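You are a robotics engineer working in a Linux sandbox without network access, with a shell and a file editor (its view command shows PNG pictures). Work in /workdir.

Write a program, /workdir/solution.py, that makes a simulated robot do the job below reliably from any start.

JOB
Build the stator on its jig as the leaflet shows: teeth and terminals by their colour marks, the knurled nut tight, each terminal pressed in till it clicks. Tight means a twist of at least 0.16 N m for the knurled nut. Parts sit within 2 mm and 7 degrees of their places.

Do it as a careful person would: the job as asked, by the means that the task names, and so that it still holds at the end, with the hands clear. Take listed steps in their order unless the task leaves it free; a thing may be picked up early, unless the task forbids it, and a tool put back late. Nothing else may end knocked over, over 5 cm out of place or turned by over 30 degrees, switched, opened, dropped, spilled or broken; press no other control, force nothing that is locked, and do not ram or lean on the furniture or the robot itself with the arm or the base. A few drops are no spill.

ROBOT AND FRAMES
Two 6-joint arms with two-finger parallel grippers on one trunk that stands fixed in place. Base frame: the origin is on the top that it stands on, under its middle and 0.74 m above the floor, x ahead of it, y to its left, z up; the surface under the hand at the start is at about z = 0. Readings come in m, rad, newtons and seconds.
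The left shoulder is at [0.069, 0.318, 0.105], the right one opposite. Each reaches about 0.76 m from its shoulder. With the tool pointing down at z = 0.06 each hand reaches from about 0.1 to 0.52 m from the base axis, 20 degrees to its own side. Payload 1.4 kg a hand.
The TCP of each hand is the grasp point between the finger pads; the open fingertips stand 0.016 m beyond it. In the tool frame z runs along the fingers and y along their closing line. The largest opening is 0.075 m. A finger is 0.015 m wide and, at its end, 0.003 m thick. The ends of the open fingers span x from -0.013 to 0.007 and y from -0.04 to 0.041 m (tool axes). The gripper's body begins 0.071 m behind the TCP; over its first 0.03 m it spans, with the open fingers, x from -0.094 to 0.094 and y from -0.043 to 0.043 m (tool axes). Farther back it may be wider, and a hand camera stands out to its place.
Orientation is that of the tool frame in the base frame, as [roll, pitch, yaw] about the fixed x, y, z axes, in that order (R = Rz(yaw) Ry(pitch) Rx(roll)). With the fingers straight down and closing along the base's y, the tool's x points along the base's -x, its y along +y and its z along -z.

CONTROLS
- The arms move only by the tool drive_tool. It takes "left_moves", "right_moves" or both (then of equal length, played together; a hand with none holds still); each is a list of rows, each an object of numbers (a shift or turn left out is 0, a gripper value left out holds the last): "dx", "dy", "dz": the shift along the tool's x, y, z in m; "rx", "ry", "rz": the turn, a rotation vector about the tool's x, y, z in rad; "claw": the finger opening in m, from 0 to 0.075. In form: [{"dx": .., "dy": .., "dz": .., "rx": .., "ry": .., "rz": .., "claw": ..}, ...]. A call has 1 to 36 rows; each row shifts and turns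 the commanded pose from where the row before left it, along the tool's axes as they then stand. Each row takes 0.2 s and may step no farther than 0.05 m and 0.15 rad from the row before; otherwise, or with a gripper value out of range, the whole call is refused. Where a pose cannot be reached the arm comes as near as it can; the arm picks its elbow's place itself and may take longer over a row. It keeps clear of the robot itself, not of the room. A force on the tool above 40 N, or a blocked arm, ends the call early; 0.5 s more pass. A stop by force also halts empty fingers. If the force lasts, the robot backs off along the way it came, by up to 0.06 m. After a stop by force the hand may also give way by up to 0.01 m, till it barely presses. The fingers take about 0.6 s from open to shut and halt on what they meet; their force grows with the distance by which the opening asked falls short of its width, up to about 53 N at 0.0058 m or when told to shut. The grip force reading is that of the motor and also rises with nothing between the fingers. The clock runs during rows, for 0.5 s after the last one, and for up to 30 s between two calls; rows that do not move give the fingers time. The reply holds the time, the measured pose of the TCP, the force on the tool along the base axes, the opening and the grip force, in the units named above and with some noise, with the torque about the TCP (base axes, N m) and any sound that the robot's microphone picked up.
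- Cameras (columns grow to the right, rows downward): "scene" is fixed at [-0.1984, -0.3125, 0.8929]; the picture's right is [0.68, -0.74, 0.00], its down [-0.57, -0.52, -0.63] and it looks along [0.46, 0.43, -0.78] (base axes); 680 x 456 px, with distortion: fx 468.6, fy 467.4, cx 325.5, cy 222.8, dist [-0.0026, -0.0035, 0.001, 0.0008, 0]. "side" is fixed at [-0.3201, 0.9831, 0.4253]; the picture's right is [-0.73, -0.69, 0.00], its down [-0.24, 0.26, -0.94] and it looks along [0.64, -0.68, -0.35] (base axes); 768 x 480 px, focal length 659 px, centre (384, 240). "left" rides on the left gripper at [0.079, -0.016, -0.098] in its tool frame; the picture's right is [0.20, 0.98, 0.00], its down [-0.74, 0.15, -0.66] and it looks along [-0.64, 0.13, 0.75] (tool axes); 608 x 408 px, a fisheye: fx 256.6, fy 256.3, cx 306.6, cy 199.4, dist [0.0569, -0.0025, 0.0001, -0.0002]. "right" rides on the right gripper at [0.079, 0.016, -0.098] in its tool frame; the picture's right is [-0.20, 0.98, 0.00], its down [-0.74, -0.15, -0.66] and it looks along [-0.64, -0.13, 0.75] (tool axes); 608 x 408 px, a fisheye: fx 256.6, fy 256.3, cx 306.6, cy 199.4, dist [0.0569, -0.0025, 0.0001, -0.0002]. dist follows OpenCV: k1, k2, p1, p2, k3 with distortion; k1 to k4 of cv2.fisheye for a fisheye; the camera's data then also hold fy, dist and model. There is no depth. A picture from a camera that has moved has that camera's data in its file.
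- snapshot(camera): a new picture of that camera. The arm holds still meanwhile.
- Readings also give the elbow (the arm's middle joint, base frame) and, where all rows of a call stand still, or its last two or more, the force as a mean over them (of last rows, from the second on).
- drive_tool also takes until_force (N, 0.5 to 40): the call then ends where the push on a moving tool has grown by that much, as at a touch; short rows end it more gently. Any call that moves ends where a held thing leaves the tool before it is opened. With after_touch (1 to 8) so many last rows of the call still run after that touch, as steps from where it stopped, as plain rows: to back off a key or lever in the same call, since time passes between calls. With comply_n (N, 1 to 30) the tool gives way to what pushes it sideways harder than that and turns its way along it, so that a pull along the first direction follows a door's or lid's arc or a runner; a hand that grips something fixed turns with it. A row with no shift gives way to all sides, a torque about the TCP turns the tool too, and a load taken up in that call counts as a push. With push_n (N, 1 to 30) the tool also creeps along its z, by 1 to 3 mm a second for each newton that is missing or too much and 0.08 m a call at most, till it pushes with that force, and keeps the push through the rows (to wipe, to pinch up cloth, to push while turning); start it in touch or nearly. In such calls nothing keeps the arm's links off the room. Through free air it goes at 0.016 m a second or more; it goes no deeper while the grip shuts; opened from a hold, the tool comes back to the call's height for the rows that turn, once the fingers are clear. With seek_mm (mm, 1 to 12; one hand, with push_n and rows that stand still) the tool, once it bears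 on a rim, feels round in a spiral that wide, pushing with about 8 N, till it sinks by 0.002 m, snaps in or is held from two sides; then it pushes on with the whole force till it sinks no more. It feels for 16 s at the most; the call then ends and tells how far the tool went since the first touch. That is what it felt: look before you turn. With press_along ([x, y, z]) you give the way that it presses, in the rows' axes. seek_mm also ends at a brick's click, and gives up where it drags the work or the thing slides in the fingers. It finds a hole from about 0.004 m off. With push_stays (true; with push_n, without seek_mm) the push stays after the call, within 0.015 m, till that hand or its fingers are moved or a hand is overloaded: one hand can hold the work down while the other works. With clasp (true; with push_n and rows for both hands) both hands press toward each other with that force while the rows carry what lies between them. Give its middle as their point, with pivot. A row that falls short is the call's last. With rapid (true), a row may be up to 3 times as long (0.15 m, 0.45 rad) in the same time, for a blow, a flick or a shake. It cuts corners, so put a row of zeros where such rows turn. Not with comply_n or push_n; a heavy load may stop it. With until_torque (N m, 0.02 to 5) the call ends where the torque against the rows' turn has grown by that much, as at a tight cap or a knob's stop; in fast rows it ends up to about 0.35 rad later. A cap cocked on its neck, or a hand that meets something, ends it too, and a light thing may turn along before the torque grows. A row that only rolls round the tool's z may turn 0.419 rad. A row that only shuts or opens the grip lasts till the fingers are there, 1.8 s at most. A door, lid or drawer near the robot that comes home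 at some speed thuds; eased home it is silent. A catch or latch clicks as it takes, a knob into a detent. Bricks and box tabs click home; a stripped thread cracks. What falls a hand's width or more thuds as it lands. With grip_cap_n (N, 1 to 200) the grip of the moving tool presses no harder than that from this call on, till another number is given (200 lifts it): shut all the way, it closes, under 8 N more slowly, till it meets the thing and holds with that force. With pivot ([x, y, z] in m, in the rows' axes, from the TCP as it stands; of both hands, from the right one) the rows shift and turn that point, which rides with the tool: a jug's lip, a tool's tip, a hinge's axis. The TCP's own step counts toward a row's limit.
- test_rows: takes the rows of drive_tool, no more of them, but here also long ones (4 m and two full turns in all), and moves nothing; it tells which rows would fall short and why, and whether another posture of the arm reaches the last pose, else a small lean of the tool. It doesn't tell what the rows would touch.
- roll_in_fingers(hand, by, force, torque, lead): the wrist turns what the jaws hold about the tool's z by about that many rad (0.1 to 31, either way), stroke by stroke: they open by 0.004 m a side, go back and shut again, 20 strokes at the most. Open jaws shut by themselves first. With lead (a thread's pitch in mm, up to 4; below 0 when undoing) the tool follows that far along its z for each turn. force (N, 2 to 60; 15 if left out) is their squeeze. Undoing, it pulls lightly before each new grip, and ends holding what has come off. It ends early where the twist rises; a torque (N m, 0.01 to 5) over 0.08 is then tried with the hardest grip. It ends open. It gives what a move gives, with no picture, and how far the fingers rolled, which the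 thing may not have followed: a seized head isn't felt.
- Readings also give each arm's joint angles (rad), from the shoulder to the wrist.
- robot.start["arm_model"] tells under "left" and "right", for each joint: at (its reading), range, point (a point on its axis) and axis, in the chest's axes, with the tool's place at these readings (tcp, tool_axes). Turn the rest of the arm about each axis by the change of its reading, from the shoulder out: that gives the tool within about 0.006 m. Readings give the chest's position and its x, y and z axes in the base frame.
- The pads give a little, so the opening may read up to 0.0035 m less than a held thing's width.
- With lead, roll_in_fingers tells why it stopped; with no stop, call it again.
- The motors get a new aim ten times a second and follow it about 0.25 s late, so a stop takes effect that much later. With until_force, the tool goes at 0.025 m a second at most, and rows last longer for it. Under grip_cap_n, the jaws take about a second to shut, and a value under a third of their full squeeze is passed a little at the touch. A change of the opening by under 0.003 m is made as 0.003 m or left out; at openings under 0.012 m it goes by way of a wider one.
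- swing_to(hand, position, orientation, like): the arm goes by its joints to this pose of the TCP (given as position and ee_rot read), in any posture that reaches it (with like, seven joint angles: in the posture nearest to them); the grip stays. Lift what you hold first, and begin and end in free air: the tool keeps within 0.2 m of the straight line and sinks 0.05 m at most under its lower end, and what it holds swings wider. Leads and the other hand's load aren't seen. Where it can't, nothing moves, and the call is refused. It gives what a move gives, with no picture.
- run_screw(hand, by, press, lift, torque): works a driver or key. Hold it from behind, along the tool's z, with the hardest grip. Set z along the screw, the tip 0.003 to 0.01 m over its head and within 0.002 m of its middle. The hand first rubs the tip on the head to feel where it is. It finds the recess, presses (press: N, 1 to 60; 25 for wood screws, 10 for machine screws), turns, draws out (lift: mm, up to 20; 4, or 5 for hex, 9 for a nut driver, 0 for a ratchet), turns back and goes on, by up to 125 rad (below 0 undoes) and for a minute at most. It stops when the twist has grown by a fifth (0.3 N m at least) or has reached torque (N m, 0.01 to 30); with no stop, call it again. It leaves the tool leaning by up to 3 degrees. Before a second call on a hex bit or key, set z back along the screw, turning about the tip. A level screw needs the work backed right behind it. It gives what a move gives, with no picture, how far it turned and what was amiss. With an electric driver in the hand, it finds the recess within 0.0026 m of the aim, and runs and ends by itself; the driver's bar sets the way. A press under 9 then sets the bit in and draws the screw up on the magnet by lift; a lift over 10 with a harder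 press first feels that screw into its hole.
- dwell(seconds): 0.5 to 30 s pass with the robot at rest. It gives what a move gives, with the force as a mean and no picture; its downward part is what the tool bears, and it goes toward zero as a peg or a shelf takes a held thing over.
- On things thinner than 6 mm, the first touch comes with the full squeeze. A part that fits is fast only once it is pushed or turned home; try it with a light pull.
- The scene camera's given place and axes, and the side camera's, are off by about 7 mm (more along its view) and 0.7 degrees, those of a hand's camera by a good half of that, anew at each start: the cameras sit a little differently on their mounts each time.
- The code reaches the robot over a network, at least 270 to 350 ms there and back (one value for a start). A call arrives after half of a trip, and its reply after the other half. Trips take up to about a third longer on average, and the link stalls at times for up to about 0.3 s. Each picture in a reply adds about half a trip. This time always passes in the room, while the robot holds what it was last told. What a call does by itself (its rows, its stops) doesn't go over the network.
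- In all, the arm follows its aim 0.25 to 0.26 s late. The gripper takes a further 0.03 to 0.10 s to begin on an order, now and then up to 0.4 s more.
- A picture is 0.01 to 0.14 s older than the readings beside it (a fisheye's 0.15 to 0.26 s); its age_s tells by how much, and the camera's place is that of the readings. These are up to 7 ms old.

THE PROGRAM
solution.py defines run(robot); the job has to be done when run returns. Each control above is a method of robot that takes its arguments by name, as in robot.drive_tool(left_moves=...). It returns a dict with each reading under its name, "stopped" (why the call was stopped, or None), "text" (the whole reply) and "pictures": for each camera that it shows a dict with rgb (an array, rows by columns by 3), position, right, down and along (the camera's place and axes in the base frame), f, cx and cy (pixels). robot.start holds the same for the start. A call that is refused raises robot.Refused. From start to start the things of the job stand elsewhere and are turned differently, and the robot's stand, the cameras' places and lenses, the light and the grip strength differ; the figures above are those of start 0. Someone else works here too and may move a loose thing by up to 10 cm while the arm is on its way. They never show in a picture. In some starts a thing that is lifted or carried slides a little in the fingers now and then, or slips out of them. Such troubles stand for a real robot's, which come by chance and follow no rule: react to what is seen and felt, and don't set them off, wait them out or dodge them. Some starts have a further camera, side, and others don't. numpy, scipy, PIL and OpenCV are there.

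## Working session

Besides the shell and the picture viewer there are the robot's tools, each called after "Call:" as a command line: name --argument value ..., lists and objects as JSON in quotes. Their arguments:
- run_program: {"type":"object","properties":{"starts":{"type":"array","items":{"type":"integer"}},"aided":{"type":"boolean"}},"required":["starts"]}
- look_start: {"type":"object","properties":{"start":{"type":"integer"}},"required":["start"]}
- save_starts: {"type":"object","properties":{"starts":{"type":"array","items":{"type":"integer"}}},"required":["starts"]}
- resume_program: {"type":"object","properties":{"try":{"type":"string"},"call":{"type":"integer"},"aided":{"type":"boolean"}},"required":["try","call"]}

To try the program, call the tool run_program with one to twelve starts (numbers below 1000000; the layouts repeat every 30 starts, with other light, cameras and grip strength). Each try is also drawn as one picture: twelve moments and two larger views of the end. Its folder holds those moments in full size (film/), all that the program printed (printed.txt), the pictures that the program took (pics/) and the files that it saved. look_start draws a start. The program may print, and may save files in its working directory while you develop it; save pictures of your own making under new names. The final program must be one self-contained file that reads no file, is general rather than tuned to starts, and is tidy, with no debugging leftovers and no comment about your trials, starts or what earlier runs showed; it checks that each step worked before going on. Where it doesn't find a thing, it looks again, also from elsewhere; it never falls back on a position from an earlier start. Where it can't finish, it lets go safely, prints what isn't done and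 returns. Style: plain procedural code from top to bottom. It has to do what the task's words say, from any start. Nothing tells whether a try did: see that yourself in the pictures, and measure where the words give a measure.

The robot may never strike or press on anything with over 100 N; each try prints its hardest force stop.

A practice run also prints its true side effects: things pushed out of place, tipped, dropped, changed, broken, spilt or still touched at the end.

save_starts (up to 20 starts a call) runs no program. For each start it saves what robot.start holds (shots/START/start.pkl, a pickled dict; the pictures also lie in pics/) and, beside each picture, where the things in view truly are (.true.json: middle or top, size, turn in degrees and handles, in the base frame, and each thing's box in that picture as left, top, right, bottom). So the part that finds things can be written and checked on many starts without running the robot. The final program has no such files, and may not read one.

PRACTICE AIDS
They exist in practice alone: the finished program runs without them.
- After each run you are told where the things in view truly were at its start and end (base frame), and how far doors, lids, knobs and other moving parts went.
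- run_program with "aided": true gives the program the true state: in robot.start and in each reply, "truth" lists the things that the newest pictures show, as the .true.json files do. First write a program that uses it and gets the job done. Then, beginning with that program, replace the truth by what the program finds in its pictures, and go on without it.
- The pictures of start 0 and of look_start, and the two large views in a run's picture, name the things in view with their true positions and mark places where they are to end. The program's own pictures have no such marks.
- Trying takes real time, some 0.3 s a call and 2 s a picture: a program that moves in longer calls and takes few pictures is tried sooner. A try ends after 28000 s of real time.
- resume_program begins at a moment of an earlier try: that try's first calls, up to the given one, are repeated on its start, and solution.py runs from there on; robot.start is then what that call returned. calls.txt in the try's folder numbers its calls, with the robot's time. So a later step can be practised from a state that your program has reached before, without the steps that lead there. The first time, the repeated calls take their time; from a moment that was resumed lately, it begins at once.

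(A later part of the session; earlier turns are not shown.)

```bash
cd /workdir && sed -n 520,1010p solution.py
```

```text
            shown, uv = gaps.min(1) < tolerance, spots[gaps.argmin(1), 1:]
            if shown.sum() < (5 if tolerance > 2 else 8):
                break
            step = least_squares(lambda x: np.r_[(project(apply(jig @ twist(x), MARKS)) - uv)[shown].ravel(), x[3:] * tolerance],
                                 np.zeros(6), loss='soft_l1', f_scale=0.1 * tolerance)
            jig = jig @ twist(step.x)
        else:
            if (view['camera'] @ jig)[2, 2] > 0.98 and np.std(step.fun) < 0.16:
                return dict(jig=jig, shown=shown, uv=uv)
    return None


def measure_fingertips(hand, views):
    """Where the tool frame lies to the camera, from the outline of the open fingers."""
    camera = mount(hand, np.zeros(17))
    rows, columns = np.mgrid[:408, :608]
    tips = (unproject(np.dstack([columns, rows])) @ camera[:3, :3].T @ [0.090, 0, 0.072] > 0).astype(np.float32)
    backlit = np.sort([v['image'] for v in views], axis=0)[-2]
    view = dict(camera=camera, image=backlit, open=tips)
    pose, _ = fit(shape(fingers(views[0]['opening'], [TIP])), np.eye(4), [view], [0.003, 0.003, 0.006, 0.005, 0.005, 0.008], camera)
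    return inv(camera) @ pose


def calibrate(views, tools):
    """Find both arms' errors and the jig's pose from the pictures of its marks."""
    seen = {hand: [v for v in views if v['hand'] == hand and v.get('marks')] for hand in SIDE}
    firmness = np.r_[[10, 15, 20, 6, 8, 8], [60] * 3, [50] * 3, [60] * 3, [30, 20]]
    pads = np.array([[0, 0.0375, 0.01], [0, -0.0375, 0.01]])

    def misfit(x):
        jig, parts = shift(x[0], x[1]) @ rz(x[2]), []
        for hand, error in zip(SIDE, x[3:].reshape(2, -1)):
            parts += [error * firmness, 3000 * (apply(inv(mount(hand, error)), pads) - apply(tools[hand], pads))]
            if seen[hand]:
                cameras = tool_pose(hand, np.array([v['joints'] for v in seen[hand]]), error) @ mount(hand, error)
                gaps = project(apply(inv(cameras) @ jig, MARKS)) - [v['marks']['uv'] for v in seen[hand]]
                parts.append(gaps[np.array([v['marks']['shown'] for v in seen[hand]])])
        return np.concatenate([p.ravel() for p in parts])

    guesses = np.array([v['camera'] @ v['marks']['jig'] for hand in SIDE for v in seen[hand]])
    first = np.r_[np.median(guesses[:, :2, 3], axis=0), np.median(np.arctan2(guesses[:, 1, 0], guesses[:, 0, 0])), np.zeros(34)]
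    result = least_squares(misfit, first, loss='soft_l1', max_nfev=25)
    ERROR.update(zip(SIDE, result.x[3:].reshape(2, -1)))
    return shift(*result.x[:2]) @ rz(result.x[2])


def balance_colours(views, jig):
    """Scale each camera's colours so that the table comes out a neutral grey."""
    table = apply(jig, grid(np.linspace(-0.15, 0.18, 20), np.linspace(-0.5, 0.5, 50), [0.0]))
    for hand in SIDE:
        shades = []
        for view in views:
            if view['hand'] == hand:
                uv = pixels(view, table)
                shades.append(sample(view['rgb'], uv)[sample(view['open'], uv) > 0.99])
        WHITE[hand] = (140 / np.median(np.concatenate(shades), axis=0)).astype(np.float32)


# ---------------------------------------------------------------- finding the things

def lying(roll, height, pitch=0.0, anchor=0.03):
    """A long part on its side, turned by roll about its length, with the point at anchor along it over the origin."""
    return shift(z=height) @ ry(np.pi / 2 - pitch) @ rz(roll) @ shift(z=-anchor)


UPRIGHT = np.eye(4)[None]
TOOTH_SIDES = [(0.0, 0.0127), (np.pi, 0.0087), (1.84, 0.0094), (-1.84, 0.0094)]
FALLEN_TOOTH = np.array([lying(roll, height + abs(np.sin(pitch)) * (anchor if pitch > 0 else 0.06 - anchor), pitch, anchor)
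                         for roll, height in TOOTH_SIDES for pitch in (0, 0.3, -0.3) for anchor in (0.005, 0.055)])
FALLEN_TERMINAL = lying(0, 0.006, anchor=0.019)
FALLEN = dict(nut=lying(0, 0.0146, anchor=0.012), mandrel=lying(0, 0.0293, anchor=0.026))
RESTS = dict(nut=np.r_[UPRIGHT, [shift(z=0.0204) @ rx(np.pi)], rz(around(12)) @ FALLEN['nut']], mandrel=rz(around(12)) @ FALLEN['mandrel'])
HOLSTERED_TERMINAL = shift(z=-0.008)    # standing in a hole of the holder

# how each kind may rest, its turns to try, what gives it away (a spot of its paint or round rims: height, radius), and the least proof
FLAT_SIGNS = [
    dict(kind='tray', rests=UPRIGHT, turns=around(36)[:18], spot=(0.012, 0.06), paint=DARK, unsure=0.008, guesses=4, proof=(0.5, 0.2), sure=1.0),
    dict(kind='holder', rests=UPRIGHT, turns=around(36)[:18], spot=(0.015, 0.035), paint=PAPER, unsure=0.012, guesses=3, proof=(0.5, 0.2), sure=0.85)]
PART_SIGNS = [
    dict(kind='board', rests=UPRIGHT, turns=around(36), spot=(0.002, 0.065), paint=GREEN, unsure=0.006, proof=(0.5, 0.1)),
    dict(kind='sleeve', rests=UPRIGHT, turns=around(72)[:36], rims=[(0.03, 0.0527), (0.03, 0.059), (0, 0.059)], proof=(0.5, 0.1)),
    dict(kind='tooth', rests=UPRIGHT, turns=around(24), spot=(0.057, 0.007), guesses=5, proof=(0.55, 0.18)),
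    dict(kind='nut', rests=RESTS['nut'], turns=np.zeros(1), spot=(0.018, 0.012), paint=BRASS, guesses=4, proof=(0.6, 0.2)),
    dict(kind='tooth', rests=FALLEN_TOOTH, turns=around(36), spot=(0.012, 0.007), guesses=8, proof=(0.55, 0.22)),
    dict(kind='terminal', rests=HOLSTERED_TERMINAL[None], turns=np.zeros(1), spot=(0.026, 0.007), on=0.015, proof=(0.6, 0.22), sure=0.85),
    dict(kind='terminal', rests=FALLEN_TERMINAL[None], turns=around(24), spot=(0.006, 0.007), proof=(0.6, 0.22), sure=0.85),
    dict(kind='tooth', rests=FALLEN_TOOTH, turns=around(36), spot=(0.03, 0.007), guesses=8, proof=(0.55, 0.22)),
    dict(kind='terminal', rests=FALLEN_TERMINAL[None], turns=around(24), spot=(0.023, 0.007), proof=(0.6, 0.22), sure=0.85),
    dict(kind='mandrel', rests=UPRIGHT, turns=np.zeros(1), rims=[(0.051, 0.029), (0, 0.029)], unsure=0.004, proof=(0.2, 0.27), sure=0.5)]
FALL_SIGNS = [    # of things that have fallen from the fingers or off the work
    dict(kind='mandrel', rests=RESTS['mandrel'], turns=np.zeros(1), spot=(0.035, 0.03), paint=STEEL, unsure=0.006, proof=(0.2, 0.27), sure=1.0),
    dict(kind='nut', rests=RESTS['nut'], turns=np.zeros(1), spot=(0.095, 0.012), paint=BRASS, on=0.0787, guesses=4, proof=(0.45, 0.27))]
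TELLING = np.array([3, 3, 3, 1.5, 1.5, 1, 0.5, 1, 0.1, 1], np.float32)
FLAT = ('tray', 'holder')
CELL = 0.002
SURE = 0.62
TABLE = (0.34, 0.59)    # how far the table is searched, ahead of and beside the jig


def likeness(view):
    """For each material, how much each pixel looks like it (0 to 255)."""
    if 'likeness' not in view:
        image = cv2.GaussianBlur(view['image'], (0, 0), 0.7)
        chroma, level = (image @ np.array([1, np.exp(2j * np.pi / 3), np.exp(-2j * np.pi / 3)], np.complex64)), image.max(2)
        vivid = np.clip((np.abs(chroma) / (level + 20) - 0.1) / 0.18, 0, 1)
        layers = [vivid * np.exp(-(np.angle(chroma * np.exp(-1j * np.radians(hue), dtype=np.complex64)) / np.radians(width)) ** 4)
                  for hue, width in ((0, 13), (47, 12), (220, 35), (20, 17), (36, 11), (140, 40))]
        layers += [(1 - vivid) * np.clip((level - edge) / span, 0, 1) for edge, span in ((135, -45), (100, -30), (60, 30), (170, 25))]
        view['likeness'] = (255 * np.array(layers)).astype(np.uint8)
    return view['likeness']


def agreement(model, poses, views, mask='open'):
    """For each pose, how well the colours in the pictures match the model's, and how many pixels of it show."""
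    matched, shown = np.zeros((2, len(poses)))
    for view in views:
        T = (inv(view['camera']) @ poses).astype(np.float32)
        toward = -np.einsum('nji,nj->ni', T[:, :3, :3], apply(T, model['middle'][None])[:, 0])
        column, row = np.moveaxis(np.clip(project(apply(T, model['dots'].astype(np.float32))) + 0.5, 0, (607, 407)).astype(int), -1, 0)
        weight = model['shows'][(toward @ SIGHT_LINES.T).argmax(1)] * TELLING[model['paint']] * view[mask][row, column]
        weight *= LENS['f'] ** 2 / (toward ** 2).sum(1, keepdims=True)
        matched += (weight * likeness(view)[model['paint'], row, column]).sum(1) / 255
        shown += weight.sum(1)
    return matched / (shown + 20), shown


def from_above(views, cells, z, layer):
    """The mean over the pictures of some layer, laid on a level plane; near pictures count most."""
    total, weights = 0, 2.0
    for view in views:
        points = np.dstack([cells, np.full(cells.shape[:2], z)]).astype(np.float32)
        if (z, cells.shape) not in view['planes']:
            view['planes'][z, cells.shape] = project(apply(inv(view['camera']).astype(np.float32), points)).astype(np.float32)
        uv = view['planes'][z, cells.shape]
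        distance = ((points - view['camera'][:3, 3].astype(np.float32)) ** 2).sum(2)
        weight = cv2.erode(cv2.remap(view['free'], uv, None, cv2.INTER_NEAREST), None) * (distance < 0.3) / distance
        total, weights = total + weight * layer(view, uv), weights + weight
    return total / weights


def slopes(view, uv):
    """Edges as complex numbers that turn twice as fast as they do, so that light-to-dark counts like dark-to-light."""
    grey = cv2.remap(view['image'][..., 1].copy(), uv, None, cv2.INTER_LINEAR)
    slope = cv2.Sobel(grey, -1, 0, 1) + 1j * cv2.Sobel(grey, -1, 1, 0)
    return slope ** 2 / (np.abs(slope) ** 2 + 30 ** 2)


def hints(sign, colour, views, cells):
    """Places where a thing of this kind may be, the likeliest first."""
    if 'rims' in sign:
        offsets = np.tensordot([1, 1j], np.mgrid[-32:33, -32:33], 1) * CELL
        cue = 0
        for z, radius in sign['rims']:
            rim = np.exp(-((np.abs(offsets) - radius) / (1.3 * CELL)) ** 2)
            rim, edges = rim * np.exp(2j * np.angle(offsets)) / rim.sum(), from_above(views, cells, z, slopes)
            cue = cue + cv2.filter2D(edges.real, -1, rim.real) + cv2.filter2D(edges.imag, -1, rim.imag)
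    else:
        (z, radius), cells = sign['spot'], cells[::2, ::2]
        paint = sign.get('paint', colour)
        cue = from_above(views, cells, z, lambda view, uv: cv2.remap(likeness(view)[paint], uv, None, cv2.INTER_LINEAR) / np.float32(255))
        cue, wide = cv2.GaussianBlur(cue, (0, 0), radius / CELL / 4), int(2.2 * radius / CELL + 3)
        cue = cue - cv2.dilate(cv2.erode(cue, np.ones((wide, wide))), np.ones((wide + 8, wide + 8)))
    peaks = (cue >= cv2.dilate(cue, np.ones((5, 5)))) & (cue > 0.04)
    return cells[peaks][np.argsort(-cue[peaks])]


def best_views(views, point, count, mask='open'):
    """The nearest pictures that show a point."""
    patch = point + grid([-0.012, 0.012], [-0.012, 0.012], [0.0])
    showing = [v for v in views if sample(v[mask], pixels(v, patch)).sum() > 2.5 and norm(v['camera'][:3, 3] - point) < 0.6]
    return sorted(showing, key=lambda v: norm(v['camera'][:3, 3] - point))[:count]


def middle(thing):
    return apply(thing['pose'], thing['model']['middle'])


def size_of(model):
    return norm(model['hull'] - model['middle'], axis=1).max()


def gain(model, poses, views):
    """How many pixels each pose explains, less those that speak against it. For a large thing the share alone counts."""
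    share, shown = agreement(model, poses, views, 'free')
    return (share - 0.3) * (shown if size_of(model) < 0.04 else shown > 0)


def polish(model, pose, views, spread):
    """Improve a pose's gain by a narrowing random search."""
    rng, pivot = np.random.default_rng(0), shift(*apply(pose, model['middle']))
    best = np.zeros((1, 6))
    for size in (1.0, 0.7, 0.35):
        tries = np.r_[best, best[rng.integers(len(best), size=100)] + size * rng.standard_normal((100, 6)) * spread]
        poses = pivot @ twist(tries.T) @ inv(pivot) @ pose
        gains = gain(model, poses, views)
        best = tries[np.argsort(-gains)[:5]]
    return poses[gains.argmax()]


def neighbours(thing, reach=0.14):
    return [(t['model'], t['pose']) for t in THINGS if t is not thing and t['pose'] is not None and norm(middle(t) - middle(thing)) < reach]


def is_upright(pose):
    return pose[2, 2] > 0.95


def heights(thing):
    return apply(thing['pose'], thing['model']['hull'])[:, 2]


def rests_at(model, rests, point, base):
    """These resting poses on a surface at height base, each with the thing's middle over the point."""
    return shift(*(point - apply(rests, model['middle'][None])[:, 0])[:, :2].T, base) @ rests


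def rivals(thing, views, thorough):
    """Other poses in which a thing looks much the same: turned round, end for end, or on another of its sides."""
    model, pose, kind = thing['model'], thing['pose'], thing['kind']
    about = pose @ shift(*model['middle'] * [1, 1, 1.1 if kind == 'terminal' else 1])
    if is_upright(pose) and kind != 'nut':
        turned = about @ rz(around(36)) @ inv(about) @ pose
        shares = agreement(model, turned, views)[0]
        scores = shares * (shares > shares[0] - 0.05) * np.r_[9, np.ones(35)]
        return unlike(turned, scores, 2 if kind in ('tooth', 'board') else 1, model)[1:]
    if thing['sure']:
        return []
    if kind == 'mandrel' or kind == 'nut' and thorough:
        return [rest for rest in rests_at(model, RESTS[kind], middle(thing), heights(thing).min()) if rest[:3, 2] @ pose[:3, 2] < 0.9]
    if kind == 'terminal' or not thorough:
        return [about @ rx(np.pi) @ inv(about) @ pose]
    centre, heading, pitch = apply(pose, np.array([0, 0, 0.03])), np.arctan2(pose[1, 2], pose[0, 2]), np.arcsin(pose[2, 2])
    places = [(way, shift(*centre[:2]) @ rz(heading + (way < 0) * np.pi)) for way in (1, -1)]
    flat = [place @ lying(roll, ground(centre[:2]) + height) for _, place in places for roll, height in TOOTH_SIDES]
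    return flat + [place @ lying(roll, centre[2], way * pitch) for way, place in places for roll, _ in TOOTH_SIDES if abs(pitch) > 0.08]


def settle(thing, views, unsure=0.003, thorough=False):
    """Fit a resting thing, and its rivals, to the pictures. Gives the share of its borders and of its colours that match."""
    model, others = thing['model'], neighbours(thing)
    lean = 0.004 if is_upright(thing['pose']) else 0.06 if thing['kind'] == 'tooth' else 0.01
    spread = [unsure, unsure, 0.7 * unsure if thorough or lean > 0.05 else 0.0008, lean, lean, 0.1]
    fits = [fit(model, thing['pose'], views, spread, others=others)]
    fits += [fit(model, pose, views, spread, others=others) for pose in rivals(dict(thing, pose=fits[0][0]), views, thorough)]
    shares = agreement(model, np.array([pose for pose, _ in fits]), views, 'free')[0]
    (thing['pose'], support), share = max(zip(fits, shares), key=lambda f: f[0][1] + 0.4 * f[1])
    return support, share


def blot(views, model, pose):
    """Mark the pixels that a known thing covers."""
    for view in views:
        if np.linalg.solve(view['camera'], pose[:, 3])[2] > 0:
            for corners in model['corners']:
                hull = cv2.convexHull(pixels(view, apply(pose, corners)).round().astype(np.int32))
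                cv2.fillConvexPoly(view['free'], hull, 0)
                cv2.polylines(view['free'], [hull], True, 0, 2)


def find_things(views, centre, half):
    """Search a patch of the table, in these pictures, for every thing whose place isn't known."""
    axes = [np.arange(c - h, c + h, CELL) for c, h in zip(centre, half)]
    cells = grid(*axes).reshape(len(axes[0]), -1, 2)
    fallen = [sign for sign in FALL_SIGNS if any(t['handled'] for t in missing(sign['kind'], None))]
    for signs in (FLAT_SIGNS, PART_SIGNS, fallen):
        for view in views:
            view.update(free=view['open'].copy(), planes={})
        blot(views, MARK_SPOTS, JIG['pose'])
        for thing in THINGS:
            if thing['pose'] is not None and thing['kind'] not in FLAT and not (signs is fallen and thing['fitted']):
                blot(views, thing['model'], thing['pose'])
        doubtful = []
        for sign in signs:
            for colour in (None, RED, YELLOW, BLUE):
                if missing(sign['kind'], colour):
                    doubtful += follow_hints(sign, colour, hints(sign, colour, views, cells), views)
        for finding in sorted(doubtful, key=lambda finding: -finding['merit']):
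            accept(finding, views)


def unlike(poses, scores, count, model):
    """The best few poses that differ clearly from one another."""
    chosen, corners = [], apply(poses, model['hull'] - model['middle'])
    while len(chosen) < count and scores.max(initial=0) > 0:
        chosen.append(poses[scores.argmax()])
        scores = scores * (norm(corners - corners[scores.argmax()], axis=2).mean(1) > 0.009)
    return chosen


def has_room(thing):
    """Whether a thing in this pose is clear of the others, and not just one of them seen again."""
    points = apply(thing['pose'], thing['model']['outer'])
    others = [other for other in [JIG] + surroundings()[len(FIXTURES):] if (thing['kind'], other.get('kind')) != ('terminal', 'holder')]
    if any(other.get('kind') == thing['kind'] and norm(middle(other) - middle(thing)) < 0.4 * size_of(thing['model']) for other in others):
        return False
    return min(gap_to(others, points[None])[0], gap_to(FIXTURES, points[None])[0] + 0.01, points[:, 2].min()) > -0.004


def guesses_at(sign, model, place, views):
    """The few poses at a hinted place that suit the pictures' colours best. A bare metal thing is known by its rims alone."""
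    lean = 0.1 if sign['rests'] is FALLEN_TOOTH else 0.0
    spread = np.array([sign.get('unsure', 0.003)] * 2 + [lean / 50, lean, lean, 0.15])
    base = 0.0 if sign['kind'] in FLAT else sign.get('on') or ground(place[:2])
    turns = compose(rz(sign['turns']), sign['rests'])
    poses = shift(*place[:2], base) @ turns
    if 'rims' in sign and len(poses) == 1:
        return poses
    if not lean:
        first = polish(model, poses[gain(model, poses, views[:4]).argmax()], views[:4], spread)
        poses = np.r_[poses, rests_at(model, turns, apply(first, model['middle']), base)]
    guesses = np.array([polish(model, pose, views[:4], spread)
                        for pose in unlike(poses, gain(model, poses, views[:4]), sign.get('guesses', 1), model)]).reshape(-1, 4, 4)
    gains = gain(model, guesses, views) * (agreement(model, guesses, views, 'free')[0] > 0.9 * sign['proof'][0])
    return unlike(guesses, gains * (gains > 0.55 * gains.max(initial=0)), 4, model)


def best_pose_at(sign, thing, place, views):
    """The thing in its likeliest pose at a hinted place, with that pose's merit: 0 if the pictures don't bear it out."""
    near, best = best_views(views, place, 5, 'free'), dict(thing, merit=0.0)
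    for pose in guesses_at(sign, thing['model'], place, near) if near else []:
        guess = dict(thing, pose=pose)
        support, share = settle(guess, near, sign.get('unsure', 0.003))
        if share > sign['proof'][0] and support > sign['proof'][1] and has_room(guess) and support + 0.4 * share > best['merit']:
            best = dict(guess, merit=support + 0.4 * share)
    return best


def ground(xy):
    """The height of the table, or of the flat thing on it, at a point."""
    flats = [JIG] + [t for t in THINGS if t['kind'] in FLAT and t['pose'] is not None]
    return max(0.0, *(1 - first_hit(t['model'], apply(inv(t['pose']), np.r_[xy, 1.0]), -t['pose'][2:3, :3])[1][0] for t in flats))


def missing(kind, colour):
    return [t for t in THINGS if t['pose'] is None and (t['kind'], t['colour']) == (kind, colour)]


def accept(finding, views):
    """Give a missing thing the pose that was found, if there is still room for it."""
    for thing in missing(finding['kind'], finding['colour'])[:1]:
        if finding['merit'] and has_room(finding):
            thing['pose'], thing['merit'] = finding['pose'], finding['merit']
            blot(views if thing['kind'] not in FLAT else [], thing['model'], thing['pose'])


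def follow_hints(sign, colour, places, views):
    """Look for the missing things of one kind at these places. Sure findings are accepted at once, doubtful ones given back."""
    height, doubtful = (sign.get('rims') or [sign.get('spot')])[0][0], []
    places = [np.r_[xy, max(height, ground(xy) + 0.005)] for xy in places[:40]]
    for place in [p for p in places if gap_to(FIXTURES, p[None, None])[0] > 0][:3 * len(missing(sign['kind'], colour)) + 5]:
        for thing in missing(sign['kind'], colour)[:1]:
            doubtful.append(best_pose_at(sign, thing, place, views))
            if doubtful[-1]['merit'] > sign.get('sure', SURE):
                accept(doubtful.pop(), views)
    return doubtful


def find_leaflet(views, jig):
    """The leaflet stands behind the jig and leans back: its pose, from its white lower edge."""
    xs, ys = np.arange(0.38, 0.66, 0.003), jig[1, 3] + np.arange(-0.4, 0.4, 0.003)
    cells = grid(xs, ys).reshape(len(xs), -1, 2)
    for view in views:
        view.update(free=view['open'], planes={})
    white = from_above(views, cells, 0.004, lambda view, uv: cv2.remap(likeness(view)[PAPER], uv, None, cv2.INTER_LINEAR) / 255)
    tries = grid(np.arange(0.42, 0.6, 0.003), jig[1, 3] + np.arange(-0.15, 0.15, 0.006), np.radians(np.arange(-16, 17, 2)))
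    poses = shift(tries[:, 0], tries[:, 1]) @ rz(tries[:, 2])
    sheet = grid([0.004, 0.01], np.linspace(-0.205, 0.205, 30), [0.0])
    beside = np.r_[sheet * [-1, 1, 1], np.tile(grid([0.004, 0.01], [-0.225, -0.218, 0.218, 0.225], [0.0]), (2, 1))]
    inside, outside = (sample(white, ((apply(poses, p)[..., :2] - cells[0, 0]) / 0.003)[..., ::-1]).sum(1) for p in (sheet, beside))
    return poses[(inside - outside).argmax()] if (inside - outside).max() > 15 else None


def list_things():
    def add(kind, colour, model, count=1):
        name = kind if colour is None else f'{COLOUR_NAMES[colour]} {kind}'
        THINGS.extend(dict(name=name, kind=kind, colour=colour, model=model, pose=None, near=None, merit=0.0,
                           sure=False, handled=False, fitted=False, tight=False, trued=False, turned=0.0) for _ in range(count))

    for colour in (RED, YELLOW, BLUE):
        add('tooth', colour, tooth(colour), 4)
        add('terminal', colour, terminal(colour))
    for kind, model in (('sleeve', sleeve()), ('mandrel', mandrel()), ('board', board()), ('nut', nut())):
        add(kind, None, model)
    add('tray', None, part([(box(-54.5, 54.5, 68.6, 0, 12), DARK)], 3 * MM), 2)
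    add('holder', None, part([(box(-20, 20, 55, 0, 15), PAPER)], 2 * MM))


SPOTS = [(rod(4.5, 24, 24.4, x / MM, y / MM, 16), colour) for (x, y, _), colour in zip(MARKS, MARK_COLOURS)]
MARK_SPOTS = shape(SPOTS)
JIG = dict(model=shape([(box(-84, 84, 84, 0, 10), STEEL), (rod(72, 10, 24, sides=48), METAL)], 3 * MM), pose=None)
LEAFLET = dict(model=shape([([(x, y, z) for x, z in ((0, 0), (95, 305), (200, 0)) for y in (-216, 216)], PAPER)], 10 * MM), pose=None)


# ---------------------------------------------------------------- keeping clear

THINGS = []       # the parts of the job
FIXTURES = []     # what else stands on the table
ARM = {hand: dict(opening=0.075, holds=None, grip=None, sag=np.zeros(6), way=np.zeros(6), push=0.0) for hand in SIDE}
FINGER = shape(fingers(0.0, [TIP])[:1], 4 * MM), shape(fingers(0.0, [ROOT])[:1], 9 * MM)
FINGER_BALLS = np.concatenate([np.c_[points, np.full(len(points), radius)] for part, radius in zip(FINGER, (0, 2 * MM))
                               for points in (part['edges'][:, 0], part['skin'], part['corners'][0])])
PALM_BALLS = np.r_[grid([-0.08, -0.046, -0.012], [-0.028, 0, 0.028], [-0.075], [0.023]),
                   [[-0.044, 0, -0.12, 0.036], [0.035, 0, -0.125, 0.02], [0.082, 0.016, -0.112, 0.02], [0.082, -0.016, -0.112, 0.02]]]


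def body(solids, pose):
    return dict(model=shape(solids, 10 * MM), pose=pose)


STAND_GUARDS = [body([(lathe([(20, -108), (40, -92), (50, -65), (50, 65), (40, 92), (20, 108)], sides=12), DARK)],
                     foot(hand) @ shift(z=0.047) @ rx(np.pi / 2)) for hand in SIDE]


def hand_balls(opening, rough=False):
    finger = FINGER_BALLS[::6] + [0, 0, 0, 3 * MM] if rough else FINGER_BALLS
    finger = finger + [0, opening / 2, 0, 0]
    return np.r_[finger, finger * [1, -1, 1, 1], PALM_BALLS]


def true_links(hand, q):
    return [foot_error(hand, ERROR[hand]) @ frame for frame in links(hand, q + ERROR[hand][:6])]


def link_balls(frames):
    """Balls along the upper arm (the first five), the forearm, and the wrist with the motor that stands out from it."""
    shoulder, elbow, pitch, wrist, _ = frames
    points = [apply(shoulder, grid([0], [0], np.linspace(0, 0.264, 5))), apply(elbow, grid(np.linspace(0.06, 0.2, 3), [0], [0.05])),
              apply(pitch, np.array([[0.064, 0, -0.074], [0, 0, 0], [0, 0, -0.04]])), apply(wrist, np.zeros((1, 3)))]
    return np.concatenate(points, -2), np.r_[[0.04] * 9, 0.048, 0.048, 0.045]


def gap_to(bodies, points, radii=0.0, enough=0.03):
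    """For each set of balls (sets x balls x 3), its least distance from the bodies."""
    radii = np.broadcast_to(radii, points.shape[:2])
    gap = np.full(points.shape[:2], enough)
    low, high = (points - radii[..., None]).min((0, 1)) - enough, (points + radii[..., None]).max((0, 1)) + enough
    for other in bodies:
        corners = apply(other['pose'], np.concatenate(other['model']['corners']))
        if (corners.min(0) > high).any() or (corners.max(0) < low).any():
            continue
        near = np.maximum(corners.min(0) - points, points - corners.max(0)).max(-1) < np.minimum(gap + radii, radii + enough)
        planes = other['model']['planes']
        depth = apply(inv(other['pose']), points[near]) @ planes[..., :3].reshape(-1, 3).T + planes[..., 3].ravel()
        gap[near] = np.minimum(gap[near], depth.reshape(-1, *planes.shape[:2]).max(2).min(1) - radii[near])
    return gap.min(1)


def surroundings(*without):
    held = [arm['holds'] for arm in ARM.values()]
    return FIXTURES + [t for t in THINGS if t['pose'] is not None and not any(t is other for other in (*held, *without))]


def clearance(hand, q, opening, bodies, load=None, rough=False, floor=0.0):
    """For each posture, how near the arm, the hand and its load come to the bodies, the table and the arm itself."""
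    frames, balls = true_links(hand, q), hand_balls(opening, rough)
    arm, arm_radii = link_balls(frames)
    if load is not None:
        balls = np.r_[np.c_[load, np.zeros(len(load))], balls]
    points, radii = np.concatenate([apply(frames[-1], balls[:, :3]), arm[:, 5:]], 1), np.r_[balls[:, 3], arm_radii[5:]]
    palm = slice(len(balls) - len(PALM_BALLS), len(balls))
    own = norm(points[:, palm, None] - arm[:, None, :5], axis=-1) - radii[palm, None] - arm_radii[:5]
    return np.min([gap_to(bodies, points, radii), (points[..., 2] - radii).min(1) - floor, own.min((1, 2))], axis=0)


def other_hand(hand):
    return 'left' if hand == 'right' else 'right'


def gap_between_arms(hand, q, other_q):
    sets = []
    for name, joints in ((hand, q), (other_hand(hand), other_q[None])):
        frames = true_links(name, joints)
        arm, radii = link_balls(frames)
        tool = apply(frames[-1], np.array([[-0.044, 0, -0.07], [-0.044, 0, -0.15], [0.08, 0, -0.1], [0, 0, 0.0]]))
        sets.append((np.concatenate([arm, tool], 1), np.r_[radii, 0.085, 0.08, 0.035, 0.05]))
    (mine, my_radii), (theirs, their_radii) = sets
    return (norm(mine[:, :, None] - theirs[0], axis=-1) - my_radii[:, None] - their_radii).min((1, 2))


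def gap_to_guard(hand, q):
    """How far the hand is from where the robot, going by its readings, won't let it go: close to an arm's stand or to its own upper arm."""
    frames, balls = links(hand, q), hand_balls(0.03, rough=True)
    points = apply(frames[-1], balls[:, :3])
    x, y, z = np.moveaxis(apply(inv(frames[0]), points), -1, 0)
    along = np.clip(z, 0, 0.264)
    from_arm = norm([x, y, z - along], axis=0) - (0.044 - 0.1 * along) - balls[:, 3]
    return np.minimum(gap_to(STAND_GUARDS, points, balls[:, 3]) + 0.005, from_arm.min(1))


def load_points(hand):
    thing = ARM[hand]['holds']
```

Call:
run_program --starts '[301,308,316,317]'

```text
start 301: the program ran to its end; ended at 1965 s after 822 calls; force stops 0; side effects: none; picture: runs/054_start301/film.png
truly, at the start (base frame, m): red wound tooth middle [0.413, 0.262, 0.031], turned 82.0 degrees; red wound tooth middle [0.135, 0.413, 0.031], turned 116.0 degrees; yellow wound tooth middle [0.459, 0.338, 0.031], turned -25.0 degrees; yellow wound tooth middle [0.175, 0.578, 0.031], turned -106.0 degrees; blue wound tooth middle [0.129, -0.172, 0.031], turned -76.0 degrees; blue wound tooth middle [0.351, 0.374, 0.031], turned -19.0 degrees; red wound tooth middle [0.147, 0.478, 0.031], turned 162.0 degrees; red wound tooth middle [0.456, -0.051, 0.031], turned 137.0 degrees; yellow wound tooth middle [0.123, 0.104, 0.031], turned -110.0 degrees; yellow wound tooth middle [0.427, -0.122, 0.031], turned 24.0 degrees; blue wound tooth middle [0.127, 0.352, 0.031], turned -85.0 degrees; blue wound tooth middle [0.16, -0.04, 0.031], turned 176.0 degrees; stator sleeve middle [0.274, 0.64, 0.015], turned 90.0 degrees; centring mandrel middle [0.407, 0.506, 0.041], turned -21.0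 degrees; connection board middle [0.433, 0.106, 0.008], turned 86.0 degrees; knurled nut middle [0.37, -0.137, 0.01], turned -148.0 degrees
truly, at the end (base frame, m): red wound tooth middle [0.319, 0.196, 0.046], turned -45.0 degrees; red wound tooth middle [0.261, 0.254, 0.046], turned 136.0 degrees; yellow wound tooth middle [0.33, 0.214, 0.046], turned -15.0 degrees; yellow wound tooth middle [0.33, 0.235, 0.046], turned 15.0 degrees; blue wound tooth middle [0.301, 0.265, 0.046], turned 74.0 degrees; blue wound tooth middle [0.261, 0.196, 0.046], turned -135.0 degrees; red wound tooth middle [0.279, 0.264, 0.046], turned 105.0 degrees; red wound tooth middle [0.301, 0.185, 0.046], turned -75.0 degrees; yellow wound tooth middle [0.25, 0.214, 0.046], turned -166.0 degrees; yellow wound tooth middle [0.25, 0.236, 0.046], turned 165.0 degrees; blue wound tooth middle [0.131, 0.297, 0.011], turned 89.0 degrees; blue wound tooth middle [0.279, 0.185, 0.046], turned -105.0 degrees; stator sleeve middle [0.274, 0.64, 0.015], turned 90.0 degrees; centring mandrel middle [0.407, 0.506, 0.041], turned -21.0 degrees; connection board middle [0.433, 0.106, 0.008], turned 86.0 degrees; knurled nut middle [0.37, -0.137, 0.01], turned -148.0 degrees
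there is no way to take the blue tooth
there is no way to take the blue tooth
there is no way to take the blue tooth
there is no way to take the blue tooth
there is no way to take the blue tooth
there is no way to take the blue tooth
there is no way to take the blue tooth
there is no way to take the blue tooth
there is no way to take the blue tooth
there is no way to take the blue tooth
there is no way to take the blue tooth
there is no way to take the blue tooth
there is no way to take the blue tooth
there is no way to take the blue tooth
there is no way to take the blue tooth
there is no way to take the blue tooth
there is no way to take the blue tooth
there is no way to take the blue tooth
there is no way to take the blue tooth
there is no way to take the blue tooth
there is no way to take the blue tooth
there is no way to take the blue tooth
there is no way to take the blue tooth
there is no way to take the blue tooth
there is no way to take the blue tooth
there is no way to take the blue tooth
there is no way to take the blue tooth
there is no way to take the blue tooth
there is no way to take the blue tooth
there is no way to take the blue tooth
there is no way to take the blue tooth
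there is no way to take the blue tooth
there is no way to take the blue tooth
there is no way to take the blue tooth
Not done: blue tooth, sleeve, mandrel, board, nut, tightening, blue terminal, yellow terminal, red terminal, setting the board true.

start 308: the program ran to its end; ended at 2087 s after 1127 calls; force stops 0; side effects: none; picture: runs/054_start308/film.png
truly, at the start (base frame, m): red wound tooth middle [0.132, -0.125, 0.031], turned -176.0 degrees; red wound tooth middle [0.105, -0.032, 0.031], turned -165.0 degrees; yellow wound tooth middle [0.36, -0.099, 0.01], turned 171.0 degrees; yellow wound tooth middle [0.138, 0.144, 0.031], turned 118.0 degrees; blue wound tooth middle [0.151, -0.062, 0.031], turned 164.0 degrees; blue wound tooth middle [0.342, 0.184, 0.031], turned 177.0 degrees; red wound tooth middle [0.158, -0.011, 0.031], turned 11.0 degrees; red wound tooth middle [0.168, 0.048, 0.031], turned 13.0 degrees; yellow wound tooth middle [0.475, 0.01, 0.031], turned -120.0 degrees; yellow wound tooth middle [0.418, 0.051, 0.031], turned -5.0 degrees; blue wound tooth middle [0.409, 0.158, 0.031], turned -164.0 degrees; blue wound tooth middle [0.307, -0.091, 0.018], turned -90.0 degrees; stator sleeve middle [0.289, 0.438, 0.015], turned -145.0 degrees; centring mandrel middle [0.066, 0.143, 0.041], turned 32.0 degrees; connection board middle [0.437, -0.169, 0.008], turned 178.0 degrees; knurled nut middle [0.433, -0.343, 0.01], turned 105.0 degrees
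truly, at the end (base frame, m): red wound tooth middle [0.319, -0.004, 0.046], turned -44.0 degrees; red wound tooth middle [0.279, 0.065, 0.046], turned 105.0 degrees; yellow wound tooth middle [0.25, 0.014, 0.046], turned -165.0 degrees; blue wound tooth middle [0.28, -0.014, 0.046], turned -105.0 degrees; blue wound tooth middle [0.3, 0.065, 0.046], turned 77.0 degrees; red wound tooth middle [0.3, -0.014, 0.046], turned -75.0 degrees; red wound tooth middle [0.261, 0.054, 0.046], turned 135.0 degrees; yellow wound tooth middle [0.25, 0.036, 0.046], turned 165.0 degrees; yellow wound tooth middle [0.33, 0.036, 0.046], turned 17.0 degrees; blue wound tooth middle [0.261, -0.004, 0.046], turned -135.0 degrees; blue wound tooth middle [0.319, 0.054, 0.046], turned 46.0 degrees; stator sleeve middle [0.29, 0.026, 0.039], turned 90.0 degrees; centring mandrel middle [0.29, 0.025, 0.065], turned 155.0 degrees; connection board middle [0.291, 0.025, 0.084], turned -90.0 degrees; knurled nut middle [0.29, 0.025, 0.102], turned 59.0 degrees; red terminal middle [0.256, 0.025, 0.096], turned 147.0 degrees
the blue tooth isn't where it was seen
the blue tooth has slipped out of the fingers
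the blue tooth has slipped out of the fingers
the right hand doesn't get to its place
The stator is built.

start 316: the program ran to its end; ended at 1898 s after 876 calls; force stops 0; side effects: none; picture: runs/054_start316/film.png
truly, at the start (base frame, m): red wound tooth middle [0.052, -0.071, 0.031], turned 100.0 degrees; red wound tooth middle [0.354, 0.347, 0.031], turned -176.0 degrees; yellow wound tooth middle [0.458, 0.25, 0.031], turned 162.0 degrees; yellow wound tooth middle [0.131, 0.517, 0.031], turned -94.0 degrees; blue wound tooth middle [0.125, 0.084, 0.031], turned 168.0 degrees; blue wound tooth middle [0.163, 0.243, 0.031], turned -9.0 degrees; red wound tooth middle [0.136, 0.303, 0.031], turned 164.0 degrees; red wound tooth middle [0.365, -0.138, 0.031], turned 120.0 degrees; yellow wound tooth middle [0.173, 0.406, 0.011], turned 134.0 degrees; yellow wound tooth middle [0.161, 0.194, 0.031], turned 30.0 degrees; blue wound tooth middle [0.431, 0.195, 0.031], turned -36.0 degrees; blue wound tooth middle [0.331, 0.122, 0.031], turned 150.0 degrees; stator sleeve middle [0.413, 0.527, 0.015], turned 96.0 degrees; centring mandrel middle [0.421, 0.361, 0.041], turned -110.0 degrees; connection board middle [0.425, 0.055, 0.008], turned 11.0 degrees; knurled nut middle [0.499, -0.121, 0.01], turned 97.0 degrees
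truly, at the end (base frame, m): red wound tooth middle [0.279, 0.264, 0.046], turned 106.0 degrees; red wound tooth middle [0.301, 0.185, 0.046], turned -75.0 degrees; yellow wound tooth middle [0.458, 0.25, 0.031], turned 162.0 degrees; yellow wound tooth middle [0.131, 0.517, 0.031], turned -94.0 degrees; blue wound tooth middle [0.125, 0.084, 0.031], turned 168.0 degrees; blue wound tooth middle [0.12, 0.607, 0.031], turned -180.0 degrees; red wound tooth middle [0.109, 0.323, 0.011], turned -95.0 degrees; red wound tooth middle [0.319, 0.196, 0.046], turned -45.0 degrees; yellow wound tooth middle [0.173, 0.406, 0.011], turned 134.0 degrees; yellow wound tooth middle [0.33, -0.273, 0.031], turned -179.0 degrees; blue wound tooth middle [0.431, 0.195, 0.031], turned -36.0 degrees; blue wound tooth middle [0.331, 0.122, 0.031], turned 150.0 degrees; stator sleeve middle [0.413, 0.527, 0.015], turned 96.0 degrees; centring mandrel middle [0.421, 0.361, 0.041], turned -110.0 degrees; connection board middle [0.425, 0.055, 0.008], turned 11.0 degrees; knurled nut middle [0.499, -0.121, 0.01], turned 97.0 degrees
the red tooth has slipped out of the fingers
the red tooth lies otherwise than it seemed
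the red tooth has slipped out of the fingers
the red tooth lies otherwise than it seemed
the red tooth lies otherwise than it seemed
the red tooth lies otherwise than it seemed
the robot doesn't let the right hand get to its place
the right arm would meet the robot, carrying the red tooth that way
there is no way to take the red tooth
there is no way to take the red tooth
there is no way to take the red tooth
there is no way to take the red tooth
there is no way to take the red tooth
there is no way to take the red tooth
there is no way to take the red tooth
there is no way to take the red tooth
there is no way to take the red tooth
there is no way to take the red tooth
there is no way to take the red tooth
there is no way to take the red tooth
there is no way to take the red tooth
there is no way to take the red tooth
there is no way to take the red tooth
there is no way to take the red tooth
there is no way to take the red tooth
there is no way to take the red tooth
there is no way to take the red tooth
there is no way to take the red tooth
there is no way to take the red tooth
there is no way to take the red tooth
there is no way to take the red tooth
there is no way to take the red tooth
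there is no way to take the red tooth
there is no way to take the red tooth
there is no way to take the red tooth
there is no way to take the red tooth
Not done: red tooth, yellow tooth, yellow tooth, yellow tooth, yellow tooth, blue tooth, blue tooth, blue tooth, blue tooth, sleeve, mandrel, board, nut, tightening, blue terminal, yellow terminal, red terminal, setting the board true.

start 317: the program ran to its end; ended at 2840 s after 1202 calls; force stops 0; side effects: none; picture: runs/054_start317/film.png
truly, at the start (base frame, m): red wound tooth middle [0.492, -0.347, 0.031], turned -66.0 degrees; red wound tooth middle [0.111, 0.159, 0.031], turned 36.0 degrees; yellow wound tooth middle [0.13, -0.401, 0.031], turned 162.0 degrees; yellow wound tooth middle [0.429, 0.074, 0.031], turned -72.0 degrees; blue wound tooth middle [0.044, -0.144, 0.031], turned -98.0 degrees; blue wound tooth middle [0.376, 0.257, 0.031], turned 124.0 degrees; red wound tooth middle [0.164, 0.155, 0.031], turned 172.0 degrees; red wound tooth middle [0.198, -0.439, 0.031], turned -124.0 degrees; yellow wound tooth middle [0.401, 0.164, 0.031], turned -169.0 degrees; yellow wound tooth middle [0.358, 0.168, 0.01], turned -10.0 degrees; blue wound tooth middle [0.479, 0.011, 0.031], turned -125.0 degrees; blue wound tooth middle [0.137, -0.014, 0.031], turned 33.0 degrees; stator sleeve middle [0.353, 0.44, 0.015], turned -105.0 degrees; centring mandrel middle [0.155, 0.318, 0.041], turned 86.0 degrees; connection board middle [0.438, -0.101, 0.008], turned 26.0 degrees; knurled nut middle [0.439, -0.22, 0.01], turned 109.0 degrees
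truly, at the end (base frame, m): red wound tooth middle [0.319, -0.004, 0.046], turned -44.0 degrees; red wound tooth middle [0.261, 0.054, 0.046], turned 135.0 degrees; yellow wound tooth middle [0.33, 0.015, 0.046], turned -14.0 degrees; yellow wound tooth middle [0.33, 0.035, 0.046], turned 15.0 degrees; blue wound tooth middle [0.279, -0.015, 0.046], turned -105.0 degrees; blue wound tooth middle [0.3, 0.065, 0.046], turned 75.0 degrees; red wound tooth middle [0.279, 0.065, 0.046], turned 105.0 degrees; red wound tooth middle [0.301, -0.015, 0.046], turned -74.0 degrees; yellow wound tooth middle [0.25, 0.014, 0.046], turned -165.0 degrees; yellow wound tooth middle [0.25, 0.036, 0.046], turned 165.0 degrees; blue wound tooth middle [0.319, 0.054, 0.046], turned 45.0 degrees; blue wound tooth middle [0.261, -0.004, 0.046], turned -135.0 degrees; stator sleeve middle [0.29, 0.024, 0.039], turned 90.0 degrees; centring mandrel middle [0.291, 0.025, 0.065], turned 162.0 degrees; connection board middle [0.29, 0.025, 0.084], turned -90.0 degrees; knurled nut middle [0.291, 0.025, 0.102], turned -18.0 degrees
the red tooth has slipped out of the fingers
the yellow tooth has slipped out of the fingers
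the blue terminal isn't where it was seen
there is no way to take the blue terminal
there is no way to take the blue terminal
there is no way to take the blue terminal
there is no way to take the blue terminal
there is no way to take the blue terminal
there is no way to take the blue terminal
there is no way to take the blue terminal
there is no way to take the blue terminal
there is no way to take the blue terminal
there is no way to take the blue terminal
there is no way to take the blue terminal
there is no way to take the blue terminal
there is no way to take the blue terminal
there is no way to take the blue terminal
there is no way to take the blue terminal
there is no way to take the blue terminal
there is no way to take the blue terminal
there is no way to take the blue terminal
there is no way to take the blue terminal
there is no way to take the blue terminal
there is no way to take the blue terminal
there is no way to take the blue terminal
there is no way to take the blue terminal
there is no way to take the blue terminal
there is no way to take the blue terminal
there is no way to take the blue terminal
there is no way to take the blue terminal
there is no way to take the blue terminal
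there is no way to take the blue terminal
there is no way to take the blue terminal
there is no way to take the blue terminal
there is no way to take the blue terminal
there is no way to take the blue terminal
there is no way to take the blue terminal
Not done: blue terminal, yellow terminal, red terminal, setting the board true.
```

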